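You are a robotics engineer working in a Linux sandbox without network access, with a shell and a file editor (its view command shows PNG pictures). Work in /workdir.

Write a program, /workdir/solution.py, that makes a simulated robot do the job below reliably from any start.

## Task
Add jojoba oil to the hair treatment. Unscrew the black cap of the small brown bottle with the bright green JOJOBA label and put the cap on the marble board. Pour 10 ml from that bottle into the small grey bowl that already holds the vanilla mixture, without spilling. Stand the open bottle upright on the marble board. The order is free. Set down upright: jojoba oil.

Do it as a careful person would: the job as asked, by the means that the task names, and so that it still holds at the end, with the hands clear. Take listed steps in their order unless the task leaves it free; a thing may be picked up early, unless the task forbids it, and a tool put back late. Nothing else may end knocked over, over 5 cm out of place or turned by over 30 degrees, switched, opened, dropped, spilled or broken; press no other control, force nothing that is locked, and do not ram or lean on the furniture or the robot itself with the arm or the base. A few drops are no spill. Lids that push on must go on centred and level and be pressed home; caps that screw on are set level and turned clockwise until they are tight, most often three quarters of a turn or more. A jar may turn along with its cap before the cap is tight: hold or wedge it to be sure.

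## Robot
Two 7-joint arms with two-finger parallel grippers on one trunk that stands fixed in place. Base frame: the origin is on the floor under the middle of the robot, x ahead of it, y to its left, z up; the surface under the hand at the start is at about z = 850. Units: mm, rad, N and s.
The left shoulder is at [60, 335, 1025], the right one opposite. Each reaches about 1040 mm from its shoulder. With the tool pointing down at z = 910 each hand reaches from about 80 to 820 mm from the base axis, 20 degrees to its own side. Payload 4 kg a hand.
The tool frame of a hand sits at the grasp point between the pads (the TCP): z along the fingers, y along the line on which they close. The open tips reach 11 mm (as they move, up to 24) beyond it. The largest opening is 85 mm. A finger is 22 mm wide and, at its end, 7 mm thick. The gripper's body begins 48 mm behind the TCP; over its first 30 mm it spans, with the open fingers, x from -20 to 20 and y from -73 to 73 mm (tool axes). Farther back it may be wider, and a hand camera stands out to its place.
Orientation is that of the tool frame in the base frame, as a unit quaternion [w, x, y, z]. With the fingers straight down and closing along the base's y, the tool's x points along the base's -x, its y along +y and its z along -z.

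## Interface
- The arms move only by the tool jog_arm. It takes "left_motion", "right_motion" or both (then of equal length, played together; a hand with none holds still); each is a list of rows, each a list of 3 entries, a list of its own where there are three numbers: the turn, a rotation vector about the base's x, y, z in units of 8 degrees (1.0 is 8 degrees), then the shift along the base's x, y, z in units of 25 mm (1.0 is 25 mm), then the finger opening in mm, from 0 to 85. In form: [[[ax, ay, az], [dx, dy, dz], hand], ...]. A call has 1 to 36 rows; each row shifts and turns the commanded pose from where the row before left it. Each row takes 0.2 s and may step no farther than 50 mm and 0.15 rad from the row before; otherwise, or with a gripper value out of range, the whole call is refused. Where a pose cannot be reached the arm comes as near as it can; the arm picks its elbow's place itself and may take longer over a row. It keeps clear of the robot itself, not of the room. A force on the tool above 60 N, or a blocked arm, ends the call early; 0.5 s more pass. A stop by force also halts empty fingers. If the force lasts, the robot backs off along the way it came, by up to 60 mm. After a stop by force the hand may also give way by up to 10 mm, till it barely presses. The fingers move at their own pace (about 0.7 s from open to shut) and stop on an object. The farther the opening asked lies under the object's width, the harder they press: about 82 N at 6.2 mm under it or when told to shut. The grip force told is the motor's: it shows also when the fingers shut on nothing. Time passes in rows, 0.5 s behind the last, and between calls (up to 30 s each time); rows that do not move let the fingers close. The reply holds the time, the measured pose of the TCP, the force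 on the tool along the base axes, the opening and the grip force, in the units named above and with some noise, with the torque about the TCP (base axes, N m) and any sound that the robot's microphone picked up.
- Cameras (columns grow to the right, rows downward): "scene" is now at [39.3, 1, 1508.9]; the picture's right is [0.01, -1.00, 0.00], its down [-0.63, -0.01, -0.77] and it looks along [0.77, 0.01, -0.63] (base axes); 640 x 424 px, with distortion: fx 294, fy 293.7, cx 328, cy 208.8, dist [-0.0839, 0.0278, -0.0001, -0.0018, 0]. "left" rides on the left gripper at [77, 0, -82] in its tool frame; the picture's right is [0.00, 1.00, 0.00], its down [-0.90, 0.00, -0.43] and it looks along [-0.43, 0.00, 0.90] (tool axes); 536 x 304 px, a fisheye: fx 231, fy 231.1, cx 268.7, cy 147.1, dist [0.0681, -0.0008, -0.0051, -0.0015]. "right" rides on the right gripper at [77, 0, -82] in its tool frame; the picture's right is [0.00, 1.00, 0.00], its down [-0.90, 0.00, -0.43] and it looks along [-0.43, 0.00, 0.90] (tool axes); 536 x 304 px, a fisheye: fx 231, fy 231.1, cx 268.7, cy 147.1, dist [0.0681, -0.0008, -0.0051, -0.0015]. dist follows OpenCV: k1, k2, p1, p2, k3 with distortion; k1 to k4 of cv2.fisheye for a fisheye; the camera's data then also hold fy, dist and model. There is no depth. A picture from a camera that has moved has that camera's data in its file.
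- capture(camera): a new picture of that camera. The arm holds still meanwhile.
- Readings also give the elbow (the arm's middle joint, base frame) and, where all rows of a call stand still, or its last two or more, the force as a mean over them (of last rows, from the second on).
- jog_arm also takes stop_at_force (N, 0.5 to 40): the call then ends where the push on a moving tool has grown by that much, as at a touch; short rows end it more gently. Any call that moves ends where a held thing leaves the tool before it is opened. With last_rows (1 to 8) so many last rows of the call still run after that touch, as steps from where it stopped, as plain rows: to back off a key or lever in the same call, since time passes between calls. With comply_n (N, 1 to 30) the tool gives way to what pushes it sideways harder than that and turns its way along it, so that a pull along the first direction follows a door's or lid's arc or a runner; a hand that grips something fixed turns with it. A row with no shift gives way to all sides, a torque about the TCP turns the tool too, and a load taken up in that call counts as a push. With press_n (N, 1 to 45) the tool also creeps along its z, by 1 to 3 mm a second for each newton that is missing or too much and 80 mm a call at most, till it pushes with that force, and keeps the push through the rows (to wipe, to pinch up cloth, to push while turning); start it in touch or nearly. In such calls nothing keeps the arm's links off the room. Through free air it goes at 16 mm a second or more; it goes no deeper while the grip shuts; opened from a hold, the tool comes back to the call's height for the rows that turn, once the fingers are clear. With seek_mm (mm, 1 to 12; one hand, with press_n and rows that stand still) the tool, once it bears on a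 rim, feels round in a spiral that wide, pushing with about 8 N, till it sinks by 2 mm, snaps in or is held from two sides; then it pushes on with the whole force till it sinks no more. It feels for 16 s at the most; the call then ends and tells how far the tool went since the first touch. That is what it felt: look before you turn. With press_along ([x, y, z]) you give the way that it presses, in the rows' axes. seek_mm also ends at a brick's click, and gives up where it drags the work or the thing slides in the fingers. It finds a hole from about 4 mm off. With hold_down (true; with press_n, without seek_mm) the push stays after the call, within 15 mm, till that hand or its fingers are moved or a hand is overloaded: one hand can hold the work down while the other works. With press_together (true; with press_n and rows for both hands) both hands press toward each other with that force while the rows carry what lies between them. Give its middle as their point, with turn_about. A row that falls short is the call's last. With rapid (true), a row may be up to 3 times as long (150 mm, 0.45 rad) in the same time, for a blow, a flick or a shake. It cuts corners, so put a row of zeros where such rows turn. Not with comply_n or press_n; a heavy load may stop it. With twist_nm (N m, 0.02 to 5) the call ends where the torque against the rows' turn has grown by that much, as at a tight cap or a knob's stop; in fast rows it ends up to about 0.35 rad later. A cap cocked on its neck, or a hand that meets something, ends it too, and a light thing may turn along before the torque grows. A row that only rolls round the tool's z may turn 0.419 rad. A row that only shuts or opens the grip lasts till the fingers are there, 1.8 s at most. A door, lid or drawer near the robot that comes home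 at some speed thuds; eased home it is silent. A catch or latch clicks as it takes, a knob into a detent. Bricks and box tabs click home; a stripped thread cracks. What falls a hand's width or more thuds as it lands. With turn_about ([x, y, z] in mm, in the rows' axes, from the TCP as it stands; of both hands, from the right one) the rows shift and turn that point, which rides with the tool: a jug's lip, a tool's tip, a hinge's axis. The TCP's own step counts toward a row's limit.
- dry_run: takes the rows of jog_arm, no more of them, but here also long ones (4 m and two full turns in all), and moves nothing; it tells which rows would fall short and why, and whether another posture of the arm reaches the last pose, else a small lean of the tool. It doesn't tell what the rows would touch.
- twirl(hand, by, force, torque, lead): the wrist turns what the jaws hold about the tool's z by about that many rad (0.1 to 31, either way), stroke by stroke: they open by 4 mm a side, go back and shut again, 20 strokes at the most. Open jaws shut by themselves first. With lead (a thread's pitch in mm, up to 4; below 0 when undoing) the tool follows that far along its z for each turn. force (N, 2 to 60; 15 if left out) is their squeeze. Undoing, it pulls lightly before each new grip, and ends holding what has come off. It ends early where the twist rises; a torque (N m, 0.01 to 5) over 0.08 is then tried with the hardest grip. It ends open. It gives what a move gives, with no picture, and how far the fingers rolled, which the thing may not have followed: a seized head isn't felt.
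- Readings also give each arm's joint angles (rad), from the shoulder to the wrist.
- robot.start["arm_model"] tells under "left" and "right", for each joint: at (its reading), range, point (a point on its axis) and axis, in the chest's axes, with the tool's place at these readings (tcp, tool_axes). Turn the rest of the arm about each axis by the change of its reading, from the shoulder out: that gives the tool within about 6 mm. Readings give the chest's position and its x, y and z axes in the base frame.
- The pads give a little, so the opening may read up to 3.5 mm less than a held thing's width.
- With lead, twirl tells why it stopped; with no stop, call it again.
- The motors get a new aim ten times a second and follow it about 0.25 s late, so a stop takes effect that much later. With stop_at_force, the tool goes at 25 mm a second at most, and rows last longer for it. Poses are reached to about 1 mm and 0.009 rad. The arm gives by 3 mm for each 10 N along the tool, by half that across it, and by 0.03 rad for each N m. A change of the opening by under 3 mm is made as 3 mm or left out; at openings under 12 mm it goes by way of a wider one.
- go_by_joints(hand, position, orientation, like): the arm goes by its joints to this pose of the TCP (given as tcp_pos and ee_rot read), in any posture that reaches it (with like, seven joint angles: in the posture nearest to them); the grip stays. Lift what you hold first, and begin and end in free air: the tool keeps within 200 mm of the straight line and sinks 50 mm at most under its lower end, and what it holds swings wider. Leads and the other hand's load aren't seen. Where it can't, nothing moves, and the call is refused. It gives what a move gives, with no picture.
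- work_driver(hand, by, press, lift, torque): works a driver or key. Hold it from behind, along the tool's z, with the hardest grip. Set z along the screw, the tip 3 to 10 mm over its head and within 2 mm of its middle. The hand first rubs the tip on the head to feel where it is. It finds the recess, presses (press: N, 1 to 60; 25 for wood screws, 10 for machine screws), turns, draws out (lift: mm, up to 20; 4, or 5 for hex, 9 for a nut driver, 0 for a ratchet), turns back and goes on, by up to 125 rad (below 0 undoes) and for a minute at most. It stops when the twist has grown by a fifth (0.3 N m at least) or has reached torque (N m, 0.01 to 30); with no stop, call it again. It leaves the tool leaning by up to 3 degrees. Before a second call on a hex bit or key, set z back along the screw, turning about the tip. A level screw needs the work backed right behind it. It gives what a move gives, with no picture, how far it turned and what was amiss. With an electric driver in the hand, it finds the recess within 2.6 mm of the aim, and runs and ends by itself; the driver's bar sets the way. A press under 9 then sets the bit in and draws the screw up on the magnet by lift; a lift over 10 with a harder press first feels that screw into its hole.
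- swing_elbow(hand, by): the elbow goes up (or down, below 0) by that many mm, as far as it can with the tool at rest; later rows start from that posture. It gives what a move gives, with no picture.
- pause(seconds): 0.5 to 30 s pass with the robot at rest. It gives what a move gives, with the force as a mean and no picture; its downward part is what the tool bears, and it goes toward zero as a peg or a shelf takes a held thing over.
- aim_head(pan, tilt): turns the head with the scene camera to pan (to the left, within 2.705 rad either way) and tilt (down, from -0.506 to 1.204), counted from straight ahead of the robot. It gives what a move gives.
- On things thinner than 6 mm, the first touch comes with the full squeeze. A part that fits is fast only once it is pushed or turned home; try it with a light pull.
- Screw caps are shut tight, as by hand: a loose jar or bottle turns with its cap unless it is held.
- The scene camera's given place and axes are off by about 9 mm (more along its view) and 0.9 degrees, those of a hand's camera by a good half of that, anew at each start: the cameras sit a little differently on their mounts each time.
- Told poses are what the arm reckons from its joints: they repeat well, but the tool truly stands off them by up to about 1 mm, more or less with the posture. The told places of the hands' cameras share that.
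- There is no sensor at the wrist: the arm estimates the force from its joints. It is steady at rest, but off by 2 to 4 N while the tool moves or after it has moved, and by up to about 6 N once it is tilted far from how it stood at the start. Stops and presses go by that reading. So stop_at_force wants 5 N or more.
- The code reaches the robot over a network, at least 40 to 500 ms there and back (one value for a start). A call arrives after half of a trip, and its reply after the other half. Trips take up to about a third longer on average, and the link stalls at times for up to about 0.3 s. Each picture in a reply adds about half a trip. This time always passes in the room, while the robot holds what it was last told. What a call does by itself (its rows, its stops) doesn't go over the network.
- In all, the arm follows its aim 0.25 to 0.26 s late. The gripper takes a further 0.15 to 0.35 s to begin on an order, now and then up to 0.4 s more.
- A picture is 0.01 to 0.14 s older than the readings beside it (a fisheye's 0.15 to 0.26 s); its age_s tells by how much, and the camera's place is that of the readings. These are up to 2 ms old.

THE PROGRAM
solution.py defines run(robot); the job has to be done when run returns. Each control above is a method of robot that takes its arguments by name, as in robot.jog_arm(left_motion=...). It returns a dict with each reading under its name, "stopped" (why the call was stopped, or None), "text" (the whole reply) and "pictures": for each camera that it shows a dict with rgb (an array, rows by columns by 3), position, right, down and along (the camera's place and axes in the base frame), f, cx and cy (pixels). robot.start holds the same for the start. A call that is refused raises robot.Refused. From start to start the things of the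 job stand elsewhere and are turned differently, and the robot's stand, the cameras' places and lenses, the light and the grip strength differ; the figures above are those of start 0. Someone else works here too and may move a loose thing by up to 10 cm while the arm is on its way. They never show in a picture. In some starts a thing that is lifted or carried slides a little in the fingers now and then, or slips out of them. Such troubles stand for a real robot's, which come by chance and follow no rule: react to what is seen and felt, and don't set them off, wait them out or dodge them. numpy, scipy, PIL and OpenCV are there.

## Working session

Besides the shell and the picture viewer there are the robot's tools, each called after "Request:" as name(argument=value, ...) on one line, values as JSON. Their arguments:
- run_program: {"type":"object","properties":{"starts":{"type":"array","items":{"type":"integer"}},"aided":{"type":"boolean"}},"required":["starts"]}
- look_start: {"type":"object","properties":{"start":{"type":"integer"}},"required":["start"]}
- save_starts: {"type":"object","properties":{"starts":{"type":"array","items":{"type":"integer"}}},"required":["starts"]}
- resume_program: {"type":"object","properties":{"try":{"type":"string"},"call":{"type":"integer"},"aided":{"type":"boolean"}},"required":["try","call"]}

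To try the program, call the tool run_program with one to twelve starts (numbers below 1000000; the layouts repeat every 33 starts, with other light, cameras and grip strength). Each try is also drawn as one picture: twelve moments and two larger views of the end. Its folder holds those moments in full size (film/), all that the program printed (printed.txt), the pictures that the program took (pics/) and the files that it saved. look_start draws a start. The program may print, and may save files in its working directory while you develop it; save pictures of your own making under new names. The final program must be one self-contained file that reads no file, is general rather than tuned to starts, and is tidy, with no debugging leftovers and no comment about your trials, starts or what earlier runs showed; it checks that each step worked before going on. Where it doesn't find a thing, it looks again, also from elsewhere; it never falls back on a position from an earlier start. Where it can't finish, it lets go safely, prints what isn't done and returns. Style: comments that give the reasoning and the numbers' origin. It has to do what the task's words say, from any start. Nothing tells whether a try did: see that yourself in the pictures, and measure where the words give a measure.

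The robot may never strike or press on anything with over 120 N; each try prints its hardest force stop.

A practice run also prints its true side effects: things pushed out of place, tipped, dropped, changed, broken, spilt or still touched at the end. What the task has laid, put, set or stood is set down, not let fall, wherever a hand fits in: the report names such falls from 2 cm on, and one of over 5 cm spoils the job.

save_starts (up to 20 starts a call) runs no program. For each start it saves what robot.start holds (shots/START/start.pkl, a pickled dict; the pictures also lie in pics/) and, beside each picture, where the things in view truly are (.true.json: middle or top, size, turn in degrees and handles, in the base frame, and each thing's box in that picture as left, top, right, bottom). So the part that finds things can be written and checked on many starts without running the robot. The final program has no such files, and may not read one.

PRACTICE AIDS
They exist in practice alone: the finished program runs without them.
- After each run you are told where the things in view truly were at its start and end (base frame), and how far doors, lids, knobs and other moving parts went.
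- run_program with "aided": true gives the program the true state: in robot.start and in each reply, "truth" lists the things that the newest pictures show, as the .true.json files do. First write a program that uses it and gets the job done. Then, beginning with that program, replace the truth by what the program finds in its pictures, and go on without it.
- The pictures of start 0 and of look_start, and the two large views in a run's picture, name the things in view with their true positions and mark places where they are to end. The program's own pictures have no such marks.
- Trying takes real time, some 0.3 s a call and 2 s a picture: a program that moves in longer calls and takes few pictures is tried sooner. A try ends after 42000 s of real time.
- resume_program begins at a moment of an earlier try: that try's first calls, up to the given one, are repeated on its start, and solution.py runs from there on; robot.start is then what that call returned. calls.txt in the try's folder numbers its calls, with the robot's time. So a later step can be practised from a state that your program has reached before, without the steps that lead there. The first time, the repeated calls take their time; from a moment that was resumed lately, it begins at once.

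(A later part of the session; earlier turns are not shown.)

```bash
cd /workdir; ls; ls src; cat build.sh; cat src/a_head.py src/b_view.py
```

```text
__pycache__
base.py
build.sh
cam.py
dv.py
exp1.py
exp2.py
exp3.py
exp4.py
exp5.py
exp6.py
geo.py
mont.py
old
pics
runs
shots
show.py
solution.py
src
start0
t1.py
t10.py
t11.py
t12.py
t13.py
t14.py
t15.py
t16.py
t17.py
t18.py
t19.py
t2.py
t20.py
t21.py
t22.py
t23.py
t24.py
t25.py
t26.py
t27.py
t28.py
t29.py
t3.py
t30.py
t4.py
t5.py
t6.py
t7.py
t8.py
t9.py
tab.py
tmp
vis.py
a_head.py
b_view.py
c_find.py
c_stub.py
d_shape.py
e_arm.py
f_job.py
z_dev.py
#!/bin/bash
# build.sh stub|dev|final
cd /workdir/src
case $1 in
 stub) cat a_head.py b_view.py c_stub.py d_shape.py e_arm.py f_job.py z_dev.py;;
 dev) cat a_head.py b_view.py c_find.py d_shape.py e_arm.py f_job.py z_dev.py $2;;
 final) cat a_head.py b_view.py c_find.py d_shape.py e_arm.py f_job.py;;
esac > ../solution.py
"""Add 10 ml of jojoba oil to the hair treatment.

The right hand takes the bottle from the side and keeps it until it stands on the board. The left hand unscrews the
cap from above and lays it on the board. The right hand's camera sees both the bottle's mouth and the bowl, so the
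dose is set by tilting on from where the oil starts to run, and checked by the size of the puddle.

Lengths are in mm and angles in degrees. A pose is (place, axes), in the base frame. The things' shapes were measured
in calibrated pictures; their places are found anew each time.
"""
import itertools

import cv2
import numpy as np
from scipy import ndimage, signal
from scipy.optimize import least_squares
from scipy.spatial.transform import Rotation

UP = np.array([0.0, 0.0, 1.0])
SHOULDER = {"left": np.array([60.0, 335, 1025]), "right": np.array([60.0, -335, 1025])}

# Heights of the table, the board's top, the bowl's rim and the rim of the funnel that stands in a blue bottle.
TABLE, BOARD, RIM, FUNNEL_TOP = 850.0, 868.0, 904.0, 1000.0
# The jojoba bottle, from its foot: the mouth's height and inner radius, and the height of the cap's top.
MOUTH, LIP_RADIUS, CAP_TOP = 82.0, 7.0, 85.0
# The board in its own frame: the corners of its dark and its white half, and the hole in its handle (x, y, radius).
DARK_HALF = np.array([(222, 36), (228, 20), (224, -20), (197, -112), (180, -135), (155, -143), (130, -142),
                      (-100, -65), (-128, -47), (-140, -22)], float)
WHITE_HALF = np.array([(-146, 32), (-205, 43), (-223, 55), (-230, 75), (-222, 100), (-205, 114), (-185, 116),
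                       (-160, 108), (-128, 95), (-102, 128), (-82, 140), (-55, 144), (-30, 139), (100, 96), (195, 60)])
BOARD_OUTLINE, BOARD_HOLE = np.vstack([DARK_HALF, WHITE_HALF]), (-189, 78, 20)

DOSE = 10.0
# What runs out for each further degree of tilt, and the puddle for a given amount added (ml, radius, height).
# Both were weighed on the kitchen scale, at 0.9 g to the ml.
ML_PER_DEGREE = 1.1
PUDDLES = np.array([(0, 20.9, 876.5), (2.2, 22.9, 878.0), (5.5, 24.9, 879.8), (8.3, 26.7, 881.1), (11.1, 27.9, 882.3),
                    (14.4, 29.0, 883.6), (19, 30.0, 885.3)])


class Trouble(Exception):
    """A step did not work out; the job goes on from whatever state that has left."""


# ---------------------------------------------------------------------------------------------------------- geometry

def level(heading):
    return np.array([np.cos(np.radians(heading)), np.sin(np.radians(heading)), 0.0])


def bearing(vector):
    return np.degrees(np.arctan2(vector[1], vector[0]))


def apart(a, b):
    """The level distance between places."""
    return np.linalg.norm((a - b)[..., :2], axis=-1)


def at_height(place, height):
    return np.array([place[0], place[1], height], float)


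def turned(axis, degrees):
    return Rotation.from_rotvec(np.radians(degrees) * np.asarray(axis, float)).as_matrix()


def facing(heading, pitch):
    """Tool axes with the fingers toward `heading`, `pitch` below level, closing level, the camera on top."""
    ahead, cos, sin = level(heading), np.cos(np.radians(pitch)), np.sin(np.radians(pitch))
    x, z = ahead * sin + UP * cos, ahead * cos - UP * sin
    return np.c_[x, np.cross(z, x), z]


def shifted(pose, shift):
    return pose[0] + shift, pose[1]


def along(start, corners, step, turn):
    """Poses after `start` on straight lines through `corners`, at most `step` mm and `turn` degrees apart."""
    poses = []
    for a, b in zip([start, *corners], corners):
        shift, spin = b[0] - a[0], Rotation.from_matrix(b[1] @ a[1].T).as_rotvec()
        count = int(np.ceil(max(np.linalg.norm(shift) / step, np.degrees(np.linalg.norm(spin)) / turn, 1)))
        poses += [(a[0] + shift * part, Rotation.from_rotvec(spin * part).as_matrix() @ a[1])
                  for part in np.arange(1, count + 1) / count]
    return poses


def arc(radius, height, first, last, count):
    angles = np.radians(np.linspace(first, last, count))
    return np.c_[radius * np.cos(angles), radius * np.sin(angles), np.full(count, height)]


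def circle(radius, height, count):
    return arc(radius, height, 0, 360, count + 1)[:-1]


def grid(centre, half, cell):
    """A level square of points around `centre`, as rows (y) by columns (x) by 3."""
    steps = cell * np.arange(-(half // cell), half // cell + 1)
    return np.asarray(centre, float) + np.dstack([*np.meshgrid(steps, steps), np.zeros((len(steps),) * 2)])


def filled(polygon, size, cell):
    """The mask of a polygon on a square grid of `size` cells whose middle is the origin."""
    corners = np.round(polygon[:, :2] / cell + (size - 1) / 2).astype(np.int32)
    return cv2.fillPoly(np.zeros((size, size), np.uint8), [corners], 1) > 0


# ---------------------------------------------------------------------------------------------------------- pictures

# A hand's camera in its tool frame, from the robot's description.
CAMERA_AT = np.array([77.0, 0.0, -82.0])
CAMERA_AXES = np.array([[0, 1, 0], [-0.9026, 0, -0.4305], [-0.4305, 0, 0.9026]]).T


class View:
    """A picture with its camera."""

    def __init__(self, picture, mount=np.zeros(6)):
        rgb = picture["rgb"].astype(np.float32)
        # The brighter half of a picture is the white table; scaling it to 200 takes out exposure and colour cast.
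        self.rgb = rgb * 200 / rgb[rgb.mean(2) >= np.median(rgb.mean(2))].mean(0)
        self.red, self.green, self.blue = np.moveaxis(self.rgb, 2, 0)
        self.grey = self.rgb.mean(2)
        self.light = np.log(self.grey + 20)  # Steps in it are the same in shadow; the 20 keeps the grain down.
        self.focal = np.array([picture["f"], picture["fy"]])
        self.middle = np.array([picture["cx"], picture["cy"]])
        self.dist, self.fisheye = np.array(picture["dist"], float), picture["model"] == "fisheye"
        self.told = np.array(picture["position"], float), np.c_[picture["right"], picture["down"], picture["along"]]
        self.remount(mount)

    def remount(self, mount):
        """Correct the camera's told pose, given the motion by which the room seems to be off in its frame."""
        self.axes = self.told[1] @ Rotation.from_rotvec(-mount[3:]).as_matrix()
        self.place = self.told[0] - self.axes @ mount[:3]
        return self

    def project(self, points):
        # The lens polynomials are held level outside the field of view, where they would fold back into it.
        q, k = (np.asarray(points, float) - self.place) @ self.axes, self.dist
        if self.fisheye:
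            off = np.maximum(np.hypot(q[..., 0], q[..., 1]), 1e-9)
            angle = np.arctan2(off, q[..., 2])
            gain = np.polyval([k[3], k[2], k[1], k[0], 1], np.minimum(angle, 1.5) ** 2) * angle / off
        else:
            q = q / np.maximum(q[..., 2:], 1e-3)
            gain = np.polyval([k[4], k[1], k[0], 1], np.minimum(q[..., 0] ** 2 + q[..., 1] ** 2, 4))
        return q[..., :2] * gain[..., None] * self.focal + self.middle

    def on_plane(self, pixels, height):
        undistort = cv2.fisheye.undistortPoints if self.fisheye else cv2.undistortPoints
        flat = undistort(((pixels - self.middle) / self.focal).reshape(-1, 1, 2), np.eye(3), self.dist)[:, 0]
        rays = np.c_[flat, np.ones(len(flat))] @ self.axes.T
        return self.place + rays * (height - self.place[2]) / np.minimum(rays[:, 2:], -1e-3)

    def shows(self, pixels):
        """Which pixels lie in the picture; a fisheye's is black beyond 262 px from its middle."""
        height, width = self.grey.shape
        inside = ((pixels > 3) & (pixels < (width - 4, height - 4))).all(-1)
        return inside & (np.linalg.norm(pixels - self.middle, axis=-1) < (262 if self.fisheye else width))


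def sample(layer, pixels):
    return ndimage.map_coordinates(layer, [pixels[..., 1], pixels[..., 0]], order=1, mode="nearest")


def motions(*ranges):
    """All combinations of the given values of a motion: shift x, y, z, then a rotation vector in rad."""
    return np.stack(np.meshgrid(*ranges, *[0.0] * (6 - len(ranges))), -1).reshape(-1, 6)


def moved(frame, motion):
    return frame[0] + frame[1] @ motion[:3], frame[1] @ Rotation.from_rotvec(motion[3:]).as_matrix()


def fit_outline(view, frame, lines, guesses, spread):
    """The motion of `frame` that lays a thing's outline on the picture's edges, and the share of it that fits.

    `lines` holds (layer, points in `frame`); each line runs so that the layer is higher on its left in the picture.
    The best of `guesses` is refined; `spread` is how far each part of the motion may be expected to go.
    """
    points, cuts = np.vstack([line for _, line in lines]), np.cumsum([len(line) for _, line in lines])[:-1]

    def project(trials):
        local = points @ Rotation.from_rotvec(-trials[:, 3:]).as_matrix() + trials[:, None, :3]
        return view.project(frame[0] + local @ frame[1].T)

    def read(pixels):
        return np.hstack([sample(layer, part) for (layer, _), part in zip(lines, np.split(pixels, cuts, axis=1))])

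    def misfit(trial):
        # Edges are good to about 0.4 px; the logarithm keeps wrong ones from pulling.
        across = ((project(trial[None])[0] - edges) * normals).sum(1)[sharp] / 0.4
        return np.r_[np.sign(across) * np.sqrt(np.log1p(across ** 2)), trial / spread]

    run = np.vstack([np.gradient(part, axis=0) for part in np.split(project(np.zeros((1, 6)))[0], cuts)])
    normals = run[:, ::-1] * (1, -1) / np.linalg.norm(run, axis=1, keepdims=True)
    pixels = project(guesses)
    contrast = (read(pixels + 2 * normals) - read(pixels - 2 * normals)).clip(-60, 60).mean(1)
    motion = guesses[np.argmax(contrast - 0.3 * np.linalg.norm(guesses / spread, axis=1))]
    for reach in (4, 2):
        # Profiles across the lines in tenths of a pixel, with 2 px more at each end for the smoothing.
        pixels, steps = project(motion[None])[0], np.arange(-reach - 2, reach + 2.01, 0.1)
        profiles = read(pixels + steps[:, None, None] * normals)
        rise = 10 * ndimage.gaussian_filter1d(profiles, 7, axis=0, order=1)[20:-20]
        edges, sharp = pixels + steps[20 + rise.argmax(0), None] * normals, (rise.max(0) > 1.5) & view.shows(pixels)
        fit = least_squares(misfit, motion, x_scale=spread)
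        motion = fit.x
    return motion, np.sum(abs(fit.fun[:-6]) < 1.3) / len(points)


def fit_mount(view):
    """How a hand's camera sits on its mount, from the outline of the wide open fingertips (tool frame)."""
    edges = [((-10.45, 42.6, -22.2), (-10.45, 42.6, 7.8), 12), ((-4.45, 42.6, 10.8), (6, 42.6, 10.8), 8),
             ((9, 44.1, 10.8), (9, 49.25, 10.8), 6), ((9, 50.75, 9.3), (9, 50.75, 6.3), 2)]
    finger = [np.linspace(*edge) for edge in edges]
    both = finger + [line[::-1] * (1, -1, 1) for line in finger]
    lines = [(view.grey, (line - CAMERA_AT) @ CAMERA_AXES) for line in both]
    # The description has the mount off by about 5 mm and 0.008 rad; three times that is searched.
    guesses = motions(range(-15, 16), range(-15, 16), range(-20, 21, 2))
    return fit_outline(view.remount(np.zeros(6)), view.told, lines, guesses, np.repeat([20, 0.008], 3))


def slopes(plan, blur):
    """The gradient of a plan as complex numbers, x + iy."""
    down, across = np.gradient(ndimage.gaussian_filter(plan, blur))
    return across + 1j * down


def edge_field(views, cells, blur, faint):
    """For each view, the edges as they would lie on a level grid: of length 1 where well above `faint`."""
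    for view in views:
        pixels = view.project(cells)
        slope = slopes(sample(view.light, pixels), blur)
        yield view.shows(pixels) * slope / np.hypot(abs(slope), faint)


def match(field, pattern):
    """How well an edge pattern fits at each cell, 1 at best."""
    return signal.correlate(field, pattern / abs(pattern).sum(), "same", "fft").real


def peak(scores, cells):
    best = np.unravel_index(np.argmax(scores), scores.shape)
    return scores[best], cells[best]
```

```bash
cd /workdir; cat src/c_find.py
```

```text
# ---------------------------------------------------------------------------------------------------- finding things

def board_pattern(yaw, cell):
    """The board's edges from above. The white half counts little: shadows beside it are as strong as its outline."""
    size, axes = 4 * (2 * (260 // cell) + 1), turned(UP, yaw)[:2, :2]
    hole = circle(BOARD_HOLE[2], 0, 16)[:, :2] + BOARD_HOLE[:2]
    plan = sum(step * filled(polygon @ axes.T, size, cell / 4)
               for polygon, step in ((BOARD_OUTLINE, -0.15), (DARK_HALF, -0.85), (hole, -1.35)))
    return slopes(cv2.resize(plan, None, fx=0.25, fy=0.25, interpolation=cv2.INTER_AREA), 1)


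def find_board(views):
    """Score, centre and turn of the board: roughly over all the table in reach, then finely."""
    centre, yaw, scores = np.array([650.0, 0, BOARD]), 0, []
    for half, cell, turns in ((900, 5, range(0, 360, 4)), (300, 2, np.arange(-3, 3.1, 0.75))):
        cells = grid(centre, half, cell)
        field = sum(edge_field(views, cells, 1, 0.05)) / len(views)
        fits = [(*peak(match(field, board_pattern(yaw + turn, cell)), cells), yaw + turn) for turn in turns]
        score, centre, yaw = max(fits, key=lambda fit: fit[0])
        scores.append(score)
    return scores[0], centre, yaw


def ring_scores(views, cells, inner, outer):
    """How much of a level ring shows around each cell (1.5 mm cells).

    A rim is brighter than its ground here and darker there, so the edges' directions are doubled, which drops
    their sign. Straight edges then score nothing.
    """
    offsets = grid((0, 0, 0), outer + 3, 1.5) @ (1, 1j, 0)
    ring = np.clip(np.minimum(abs(offsets) - inner, outer - abs(offsets)) / 1.5 + 0.5, 0, 1)
    field = sum(edges ** 2 for edges in edge_field(views, cells, 0.5, 0.02)) / len(views)
    return match(field, ring * np.exp(2j * np.angle(offsets)))


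def find_bowl(views, near, reach):
    """Score and place of the bowl, by its rim (radii 35 to 37.5 mm) and by being yellowish inside."""
    cells = grid(at_height(near, RIM - 1), reach + 45, 1.5)
    floor = [view.project(cells - 24 * UP) for view in views]
    yellow = [sample(np.minimum(view.red, view.green) - view.blue, pixels) > 4 for view, pixels in zip(views, floor)]
    filled_in = ndimage.uniform_filter(np.max(yellow, 0).astype(float), 21).clip(0, 0.25) * 4
    return peak(ring_scores(views, cells, 34, 38) * (0.6 + 0.4 * filled_in) * (apart(cells, near) <= reach), cells)


def find_funnel(views, near, reach):
    """Score and place of the funnel, by its rim (radii 31 to 35 mm) and the blue bottle under it."""
    cells = grid(at_height(near, FUNNEL_TOP - 1), reach + 45, 1.5)
    blue = np.max([np.mean([sample((view.blue + 20) / (view.green + 20), view.project(cells - depth * UP)) > 1.3
                            for depth in (90, 105, 120)], 0) for view in views], 0)
    scores = 0.8 * ring_scores(views, cells, 31, 35.5) + 0.3 * ndimage.uniform_filter(blue, 13)
    return peak(scores * (apart(cells, near) <= reach), cells)


def spot_label(view, base):
    """Rough foot of the jojoba bottle on a surface at height `base`, from its green label; or None."""
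    red, green, blue = (np.log(ndimage.gaussian_filter(layer, 0.7) + 20) for layer in (view.red, view.green, view.blue))
    mask = (green - (red + blue) / 2 > 0.17) & (green - red > 0.06)
    blobs, count = ndimage.label(ndimage.binary_dilation(mask, iterations=3))
    # The label shows 170 mm2 of green or more, the print on other labels up to 135.
    foot, largest = None, 150
    for blob in range(1, count + 1):
        pixels = np.argwhere(mask & (blobs == blob))[:, ::-1]
        front = view.on_plane(pixels.mean(0), base + 24)[0]
        area = len(pixels) * (np.linalg.norm(front - view.place) / view.focal[0]) ** 2
        if area > largest and apart(front, SHOULDER["right"]) < 1100:
            foot, largest = at_height(front + 12 * level(bearing(front - view.place)), base), area
    return foot


def bottle_lines(view, capped):
    """The bottle's outline as seen along x from above: the far edge of its top, and the label's two near edges."""
    radius, top = (10.9, 85.2) if capped else (8.75, 81.6)
    label = view.green - view.red
    return [(view.blue, arc(radius, top, 90, -90, 19)), (label, arc(16.7, 3.9, 135, 225, 11)),
            (label, arc(16.7, 47, 220, 140, 11))]


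def fit_standing(view, foot, capped):
    """The exact foot of the bottle that stands within 20 mm of `foot`; None if no upright bottle shows there."""
    frame = foot, turned(UP, bearing(foot - view.place))
    motion, share = fit_outline(view, frame, bottle_lines(view, capped), motions(range(-20, 21), range(-12, 13)),
                                np.array([50, 50, 1e-3, 1e-4, 1e-4, 1e-4]))
    return moved(frame, motion)[0] if share > 0.6 else None


def fit_held(view, frame):
    """The pose of the open bottle in the fingers, near `frame`. It can slide and pitch between the pads."""
    middle = 34 * UP
    pivot, lines = shifted(frame, frame[1] @ middle), [(a, line - middle) for a, line in bottle_lines(view, False)]
    guesses = motions(range(-15, 16), 0, range(-15, 16, 3), 0, np.radians(np.arange(-15, 16, 1.5)))
    motion, share = fit_outline(view, pivot, lines, guesses, np.array([5, 1, 5, 0.01, 0.03, 1e-4]))
    place, axes = moved(pivot, motion)
    return (place - axes @ middle, axes) if share > 0.7 else None


def is_capped(view, foot):
    """Whether the neck is black; the bare glass is amber, with over 1.5 times as much red as blue."""
    pixels = view.project(foot + np.vstack([circle(5, height, 12) for height in (76, 79, 82)]))
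    return np.median((sample(view.red, pixels) + 20) / (sample(view.blue, pixels) + 20)) < 1.3


def find_cap(view, near, reach, free):
    """The foot of the loose cap on the surface that `near` lies on, or None; `free` tells where it can be.

    It is a black patch 22 mm across whose ground is brighter on at least three sides, even on the dark marble.
    """
    cells = grid(near + 7.5 * UP, reach + 24, 2)
    pixels, radii = view.project(cells), apart(grid((0, 0, 0), 22, 2), 0)
    light = sample(view.light, pixels)
    core = ndimage.maximum_filter(light, footprint=radii <= 6)
    ground = ndimage.percentile_filter(light, 25, footprint=abs(radii - 20) <= 1)
    possible = (core < np.log(55 + 20)) & view.shows(pixels) & (apart(cells, near) <= reach) & free(cells)
    scores = (ground - core) * possible
    score, best = peak(scores, cells)
    if score < 0.3:
        return None
    return at_height(cells[(scores > 0.7 * score) & (apart(cells, best) < 15)].mean(0), near[2])


def is_wet(view, bowl):
    """Whether oil has reached the bowl. It turns the pale mixture (blue 0.8 of red and green) amber (0.3)."""
    pixels = view.project(at_height(bowl, 878) + np.vstack([circle(radius, 0, 24) for radius in (6, 10, 14, 17)]))
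    blueness = 2 * (sample(view.blue, pixels) + 3) / (sample(view.red + view.green, pixels) + 6)
    return np.mean(blueness < 0.5) > 0.25  # The rest may be glare.


def measure_oil(view, bowl):
    """The ml of oil in the bowl, from the size of the circle at which the puddle's yellow ends."""
    amounts = np.arange(0, 19, 0.2)
    puddles = np.c_[np.interp(amounts, PUDDLES[:, 0], PUDDLES[:, 1]), np.interp(amounts, PUDDLES[:, 0], PUDDLES[:, 2])]
    inner, outer = (np.array([circle(radius + off, height, 48) for radius, height in puddles]) for off in (-1, 1))
    # The near wall hides a part of the edge. The rest is sought around each centre within 3 mm.
    seen = apart(view.on_plane(view.project(at_height(bowl, 0) + outer[len(amounts) // 2]), RIM), bowl) < 33
    centres = grid(at_height(bowl, 0), 3, 0.5).reshape(-1, 1, 1, 3)
    yellow = (view.red + view.green) / 2 - view.blue
    step = sample(yellow, view.project(centres + inner[:, seen])) - sample(yellow, view.project(centres + outer[:, seen]))
    return amounts[step.clip(-20, 20).mean(2).max(0).argmax()]
```

```bash
cd /workdir; cat src/d_shape.py src/e_arm.py
```

```text
# ------------------------------------------------------------------------------------------------------ keeping clear

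def block(xs, ys, zs, step=12):
    sides = [np.linspace(a, b, int(np.ceil(abs(b - a) / step)) + 1) for a, b in (xs, ys, zs)]
    return np.stack(np.meshgrid(*sides), -1).reshape(-1, 3)


def tube(radius, low, high, step):
    heights = np.linspace(low, high, int(np.ceil((high - low) / step)) + 1)
    return np.vstack([circle(radius, height, max(8, int(2 * np.pi * radius / step))) for height in heights])


def hand_points(opening):
    """Points on the fingers, their links, the palm, the wrist and the camera, in the tool frame."""
    tip, pad = np.interp(opening, [0, 33, 60, 85], [24, 23, 19, 11]), opening / 2
    link = np.linspace((0, pad + 30, tip - 45), (0, 67, np.interp(opening, [33, 85], [-75, -92])), 6)
    finger = np.vstack([block((-11, 11), (pad, pad + 8), (tip - 38, tip), 8),
                        block((-11, 11), (pad + 13, pad + 13), (tip - 38, tip - 6), 8),
                        link, link + (15, 0, 0), link - (15, 0, 0)])
    return np.vstack([finger, finger * (1, -1, 1), block((-20, 20), (-42, 42), (-100, -48), 20),
                      tube(37, -255, -103, 18), tube(50, -350, -270, 25), block((-55, -55), (-16, 16), (-119, -83)),
                      block((62, 96), (-15, 15), (-116, -85), 17), block((50, 79), (-46, 46), (-165, -143), 23)])


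BOTTLE_POINTS = np.vstack([tube(17, 0, 58, 8), tube(10, 68, MOUTH, 8)])
# The cap sits at the very fingertips, its open side 25 mm beyond the tool's point.
CAP_RADIUS, CAP_REACH = 11.3, 25
CAP_POINTS = tube(CAP_RADIUS, CAP_REACH - 15, CAP_REACH, 7)


def placed(poses, points):
    return np.vstack([place + points @ axes.T for place, axes in poses])


def gap(aside, above):
    """The least distance to a standing thing, of points that lie so far beside it and so far above its top."""
    return np.where((aside > 0) & (above > 0), np.hypot(aside, above), np.maximum(aside, above)).min()


def clearance(poses, points, obstacles):
    cloud = placed(poses, points)
    return min(obstacle.gap(cloud) for obstacle in obstacles)


class Round:
    """A round thing, by its radius at some heights."""

    def __init__(self, centre, heights, radii):
        self.centre, self.heights, self.radii = centre, heights, radii

    def gap(self, points):
        aside = apart(points, self.centre) - np.interp(points[:, 2], self.heights, self.radii)
        return gap(aside, points[:, 2] - self.heights[-1])


def bowl_at(centre):
    return Round(centre, (BOARD, RIM), (30, 38))


def funnel_at(centre):
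    return Round(centre, (950, FUNNEL_TOP), (16, 38))


def bottle_at(foot):
    return Round(foot, foot[2] + np.array([56, 68, CAP_TOP]), (17, 12, 12))


def cap_at(foot):
    return Round(foot, (foot[2], foot[2] + 15), (12, 12))


class Board:
    """The marble board, with maps of how far each point is from its edge and from the low things on it."""
    CELL, HALF = 2, 320

    def __init__(self, centre, yaw, view):
        self.centre, self.axes = centre, turned(UP, yaw)
        self.cells = centre + grid((0, 0, 0), self.HALF, self.CELL) @ self.axes.T
        outline, dark = (filled(polygon, len(self.cells), self.CELL) for polygon in (BOARD_OUTLINE, DARK_HALF))
        hole = apart(self.cells, centre + self.axes @ at_height(BOARD_HOLE, 0)) < BOARD_HOLE[2]
        self.from_edge = self.distance_to(~outline | hole)
        # A spoon or a dropper is a feature narrower than 22 mm, which the marble's broad shades and shadows are not.
        # The thresholds lie just over the grain of each half.
        plan = ndimage.gaussian_filter(sample(view.light, view.project(self.cells)), 1)
        busy = ndimage.gaussian_filter(ndimage.grey_closing(plan, 11) - ndimage.grey_opening(plan, 11), 1)
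        clutter = (busy > np.where(self.distance_to(dark) < 10, 0.32, 0.125)) & (self.from_edge > 12)
        self.from_clutter = self.distance_to(clutter | hole)

    def distance_to(self, region):
        return ndimage.distance_transform_edt(~region) * self.CELL

    def read(self, layer, points):
        return sample(layer, (((np.atleast_2d(points) - self.centre) @ self.axes)[..., :2] + self.HALF) / self.CELL)

    def margin(self, place):
        """How far inside the edge a place lies; 0 off the board."""
        return self.read(self.from_edge, place)[0]

    def gap(self, points):
        return gap(self.read(self.from_clutter, points), points[:, 2] - (BOARD + 26))  # The spoon is 21 mm high.

    def spots(self):
        """Places 12 mm apart with room for the bottle, and how safe each is.

        A bright handle can vanish against the white marble, so distance from clutter counts up to 80 mm.
        """
        cells, edge, clutter = (layer[::6, ::6] for layer in (self.cells, self.from_edge, self.from_clutter))
        free = np.minimum(edge, clutter) >= 25
        return zip(cells[free], np.minimum(edge[free], 45) + np.minimum(clutter[free], 80) / 2)


# ------------------------------------------------------------------------------------------------------------ an arm

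# Postures with the elbow high and the wrist far from its stops while the hand's camera is on top.
POSTURE = {"left": [0.0, 0.1, 0.0, 1.4, 0.0, 1.4, 0.95], "right": [1.1, 0.4, -0.1, 1.8, -1.3, -0.9, 0.8]}
# The wrist joint lies 310 mm behind the tool's point and can be 250 to 725 mm from the shoulder (arm model).
WRIST_BEHIND, WRIST_NEAREST, WRIST_FARTHEST = 310, 250, 725


class Arm:
    def __init__(self, robot, side):
        self.robot, self.side, self.reply = robot, side, robot.start
        self.aim, self.opening = self.pose(), 85.0  # What was last commanded; rows are steps from there.
        self.load = None  # The width of what the fingers hold.
        self.mount, self.mount_share = fit_mount(View(robot.start["pictures"][side]))

    @property
    def holds(self):
        return self.load is not None

    @property
    def width(self):
        return self.reply[self.side + "_gripper_width"]

    def pose(self):
        w, x, y, z = self.reply[self.side + "_ee_rot"]
        return np.array(self.reply[self.side + "_tcp_pos"], float), Rotation.from_quat([x, y, z, w]).as_matrix()

    def look(self):
        view = View(self.robot.capture(camera=self.side)["pictures"][self.side])
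        if self.width > 84 and self.mount_share < 0.85:  # The fingers had a dark ground so far.
            self.mount, self.mount_share = max(fit_mount(view), (self.mount, self.mount_share), key=lambda fit: fit[1])
        return view.remount(self.mount)

    def wrist(self, pose):
        return pose[0] - WRIST_BEHIND * pose[1][:, 2] - SHOULDER[self.side]

    def reaches(self, poses):
        """A quick estimate for planning; can_follow asks the robot."""
        return all(WRIST_NEAREST < np.linalg.norm(self.wrist(pose)) < WRIST_FARTHEST for pose in poses)

    def drawn_in(self, pose):
        """The pose, moved level toward the shoulder as far as it takes to reach it."""
        wrist = self.wrist(pose)
        room = np.sqrt(max((WRIST_FARTHEST - 1) ** 2 - wrist[2] ** 2, 0))
        return shifted(pose, min(room - apart(wrist, 0), 0) * level(bearing(wrist)))

    def rows(self, poses, step, turn):
        stations = [self.aim, *along(self.aim, poses, step, turn)]
        return [[(Rotation.from_matrix(b[1] @ a[1].T).as_rotvec(degrees=True) / 8).tolist(),
                 ((b[0] - a[0]) / 25).tolist(), float(self.opening)] for a, b in zip(stations, stations[1:])]

    def can_follow(self, poses):
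        try:
            return "fall short" not in self.robot.dry_run(**{self.side + "_motion": self.rows(poses, 1000, 60)})["text"]
        except self.robot.Refused:
            return False

    def call(self, control, **arguments):
        """Give the robot an order that moves this arm; return why it stopped early, or an empty text."""
        try:
            self.reply = getattr(self.robot, control)(**arguments)
        except self.robot.Refused as refusal:
            raise Trouble(f"the {self.side} arm refused a move: {refusal}") from refusal
        stopped = self.reply["stopped"] or ("out of reach" if "out of reach" in self.reply["text"] else "")
        # The fingers are always told to go at least 5 mm under their load's width, so they close in when it is gone.
        lost = self.holds and ("left the tool" in stopped or self.width < self.load - 3.5)
        if stopped or control != "jog_arm":
            self.aim = self.pose()
        if lost:
            self.aim, self.load = self.pose(), None
            raise Trouble(f"what the {self.side} hand held has slipped out")
        return stopped

    def go(self, *poses, step=25, turn=6, **options):
        """Move through `poses` in rows of 0.2 s and at most `step` mm and `turn` degrees."""
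        rows = self.rows(poses, step, turn)
        for first in range(0, len(rows), 36):
            stopped = self.call("jog_arm", **{self.side + "_motion": rows[first:first + 36]}, **options)
            if "as much as was asked" in stopped:
                return
            if stopped:
                raise Trouble(f"the {self.side} arm {stopped}")
        self.aim = poses[-1]

    def grip(self, opening):
        self.load, self.opening = None, opening
        self.go(self.aim)

    def swing_to(self, pose):
        """Go by the joints from one high pose to another, which also renews the arm's posture."""
        place, axes = self.drawn_in(pose)
        x, y, z, w = Rotation.from_matrix(axes).as_quat().tolist()
        stopped = self.call("go_by_joints", hand=self.side, position=place.tolist(), orientation=[w, x, y, z],
                            like=POSTURE[self.side])
        if stopped:
            raise Trouble(f"the {self.side} arm {stopped}")

    def touch_down(self, pose, slack):
        """Lower the load until it rests, which has to be within `slack` mm of the height of `pose`."""
        self.go(shifted(pose, (slack + 4) * UP), step=10)
        for _ in range(2):  # The estimated force can jump as a move begins, so an early stop is tried again.
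            self.go(shifted(pose, -(slack + 6) * UP), step=1, stop_at_force=6)
            height = self.pose()[0][2] - pose[0][2]
            if abs(height) <= slack:
                return
        raise Trouble(f"the {self.side} hand's load came to rest {height:.0f} mm off the surface")
```

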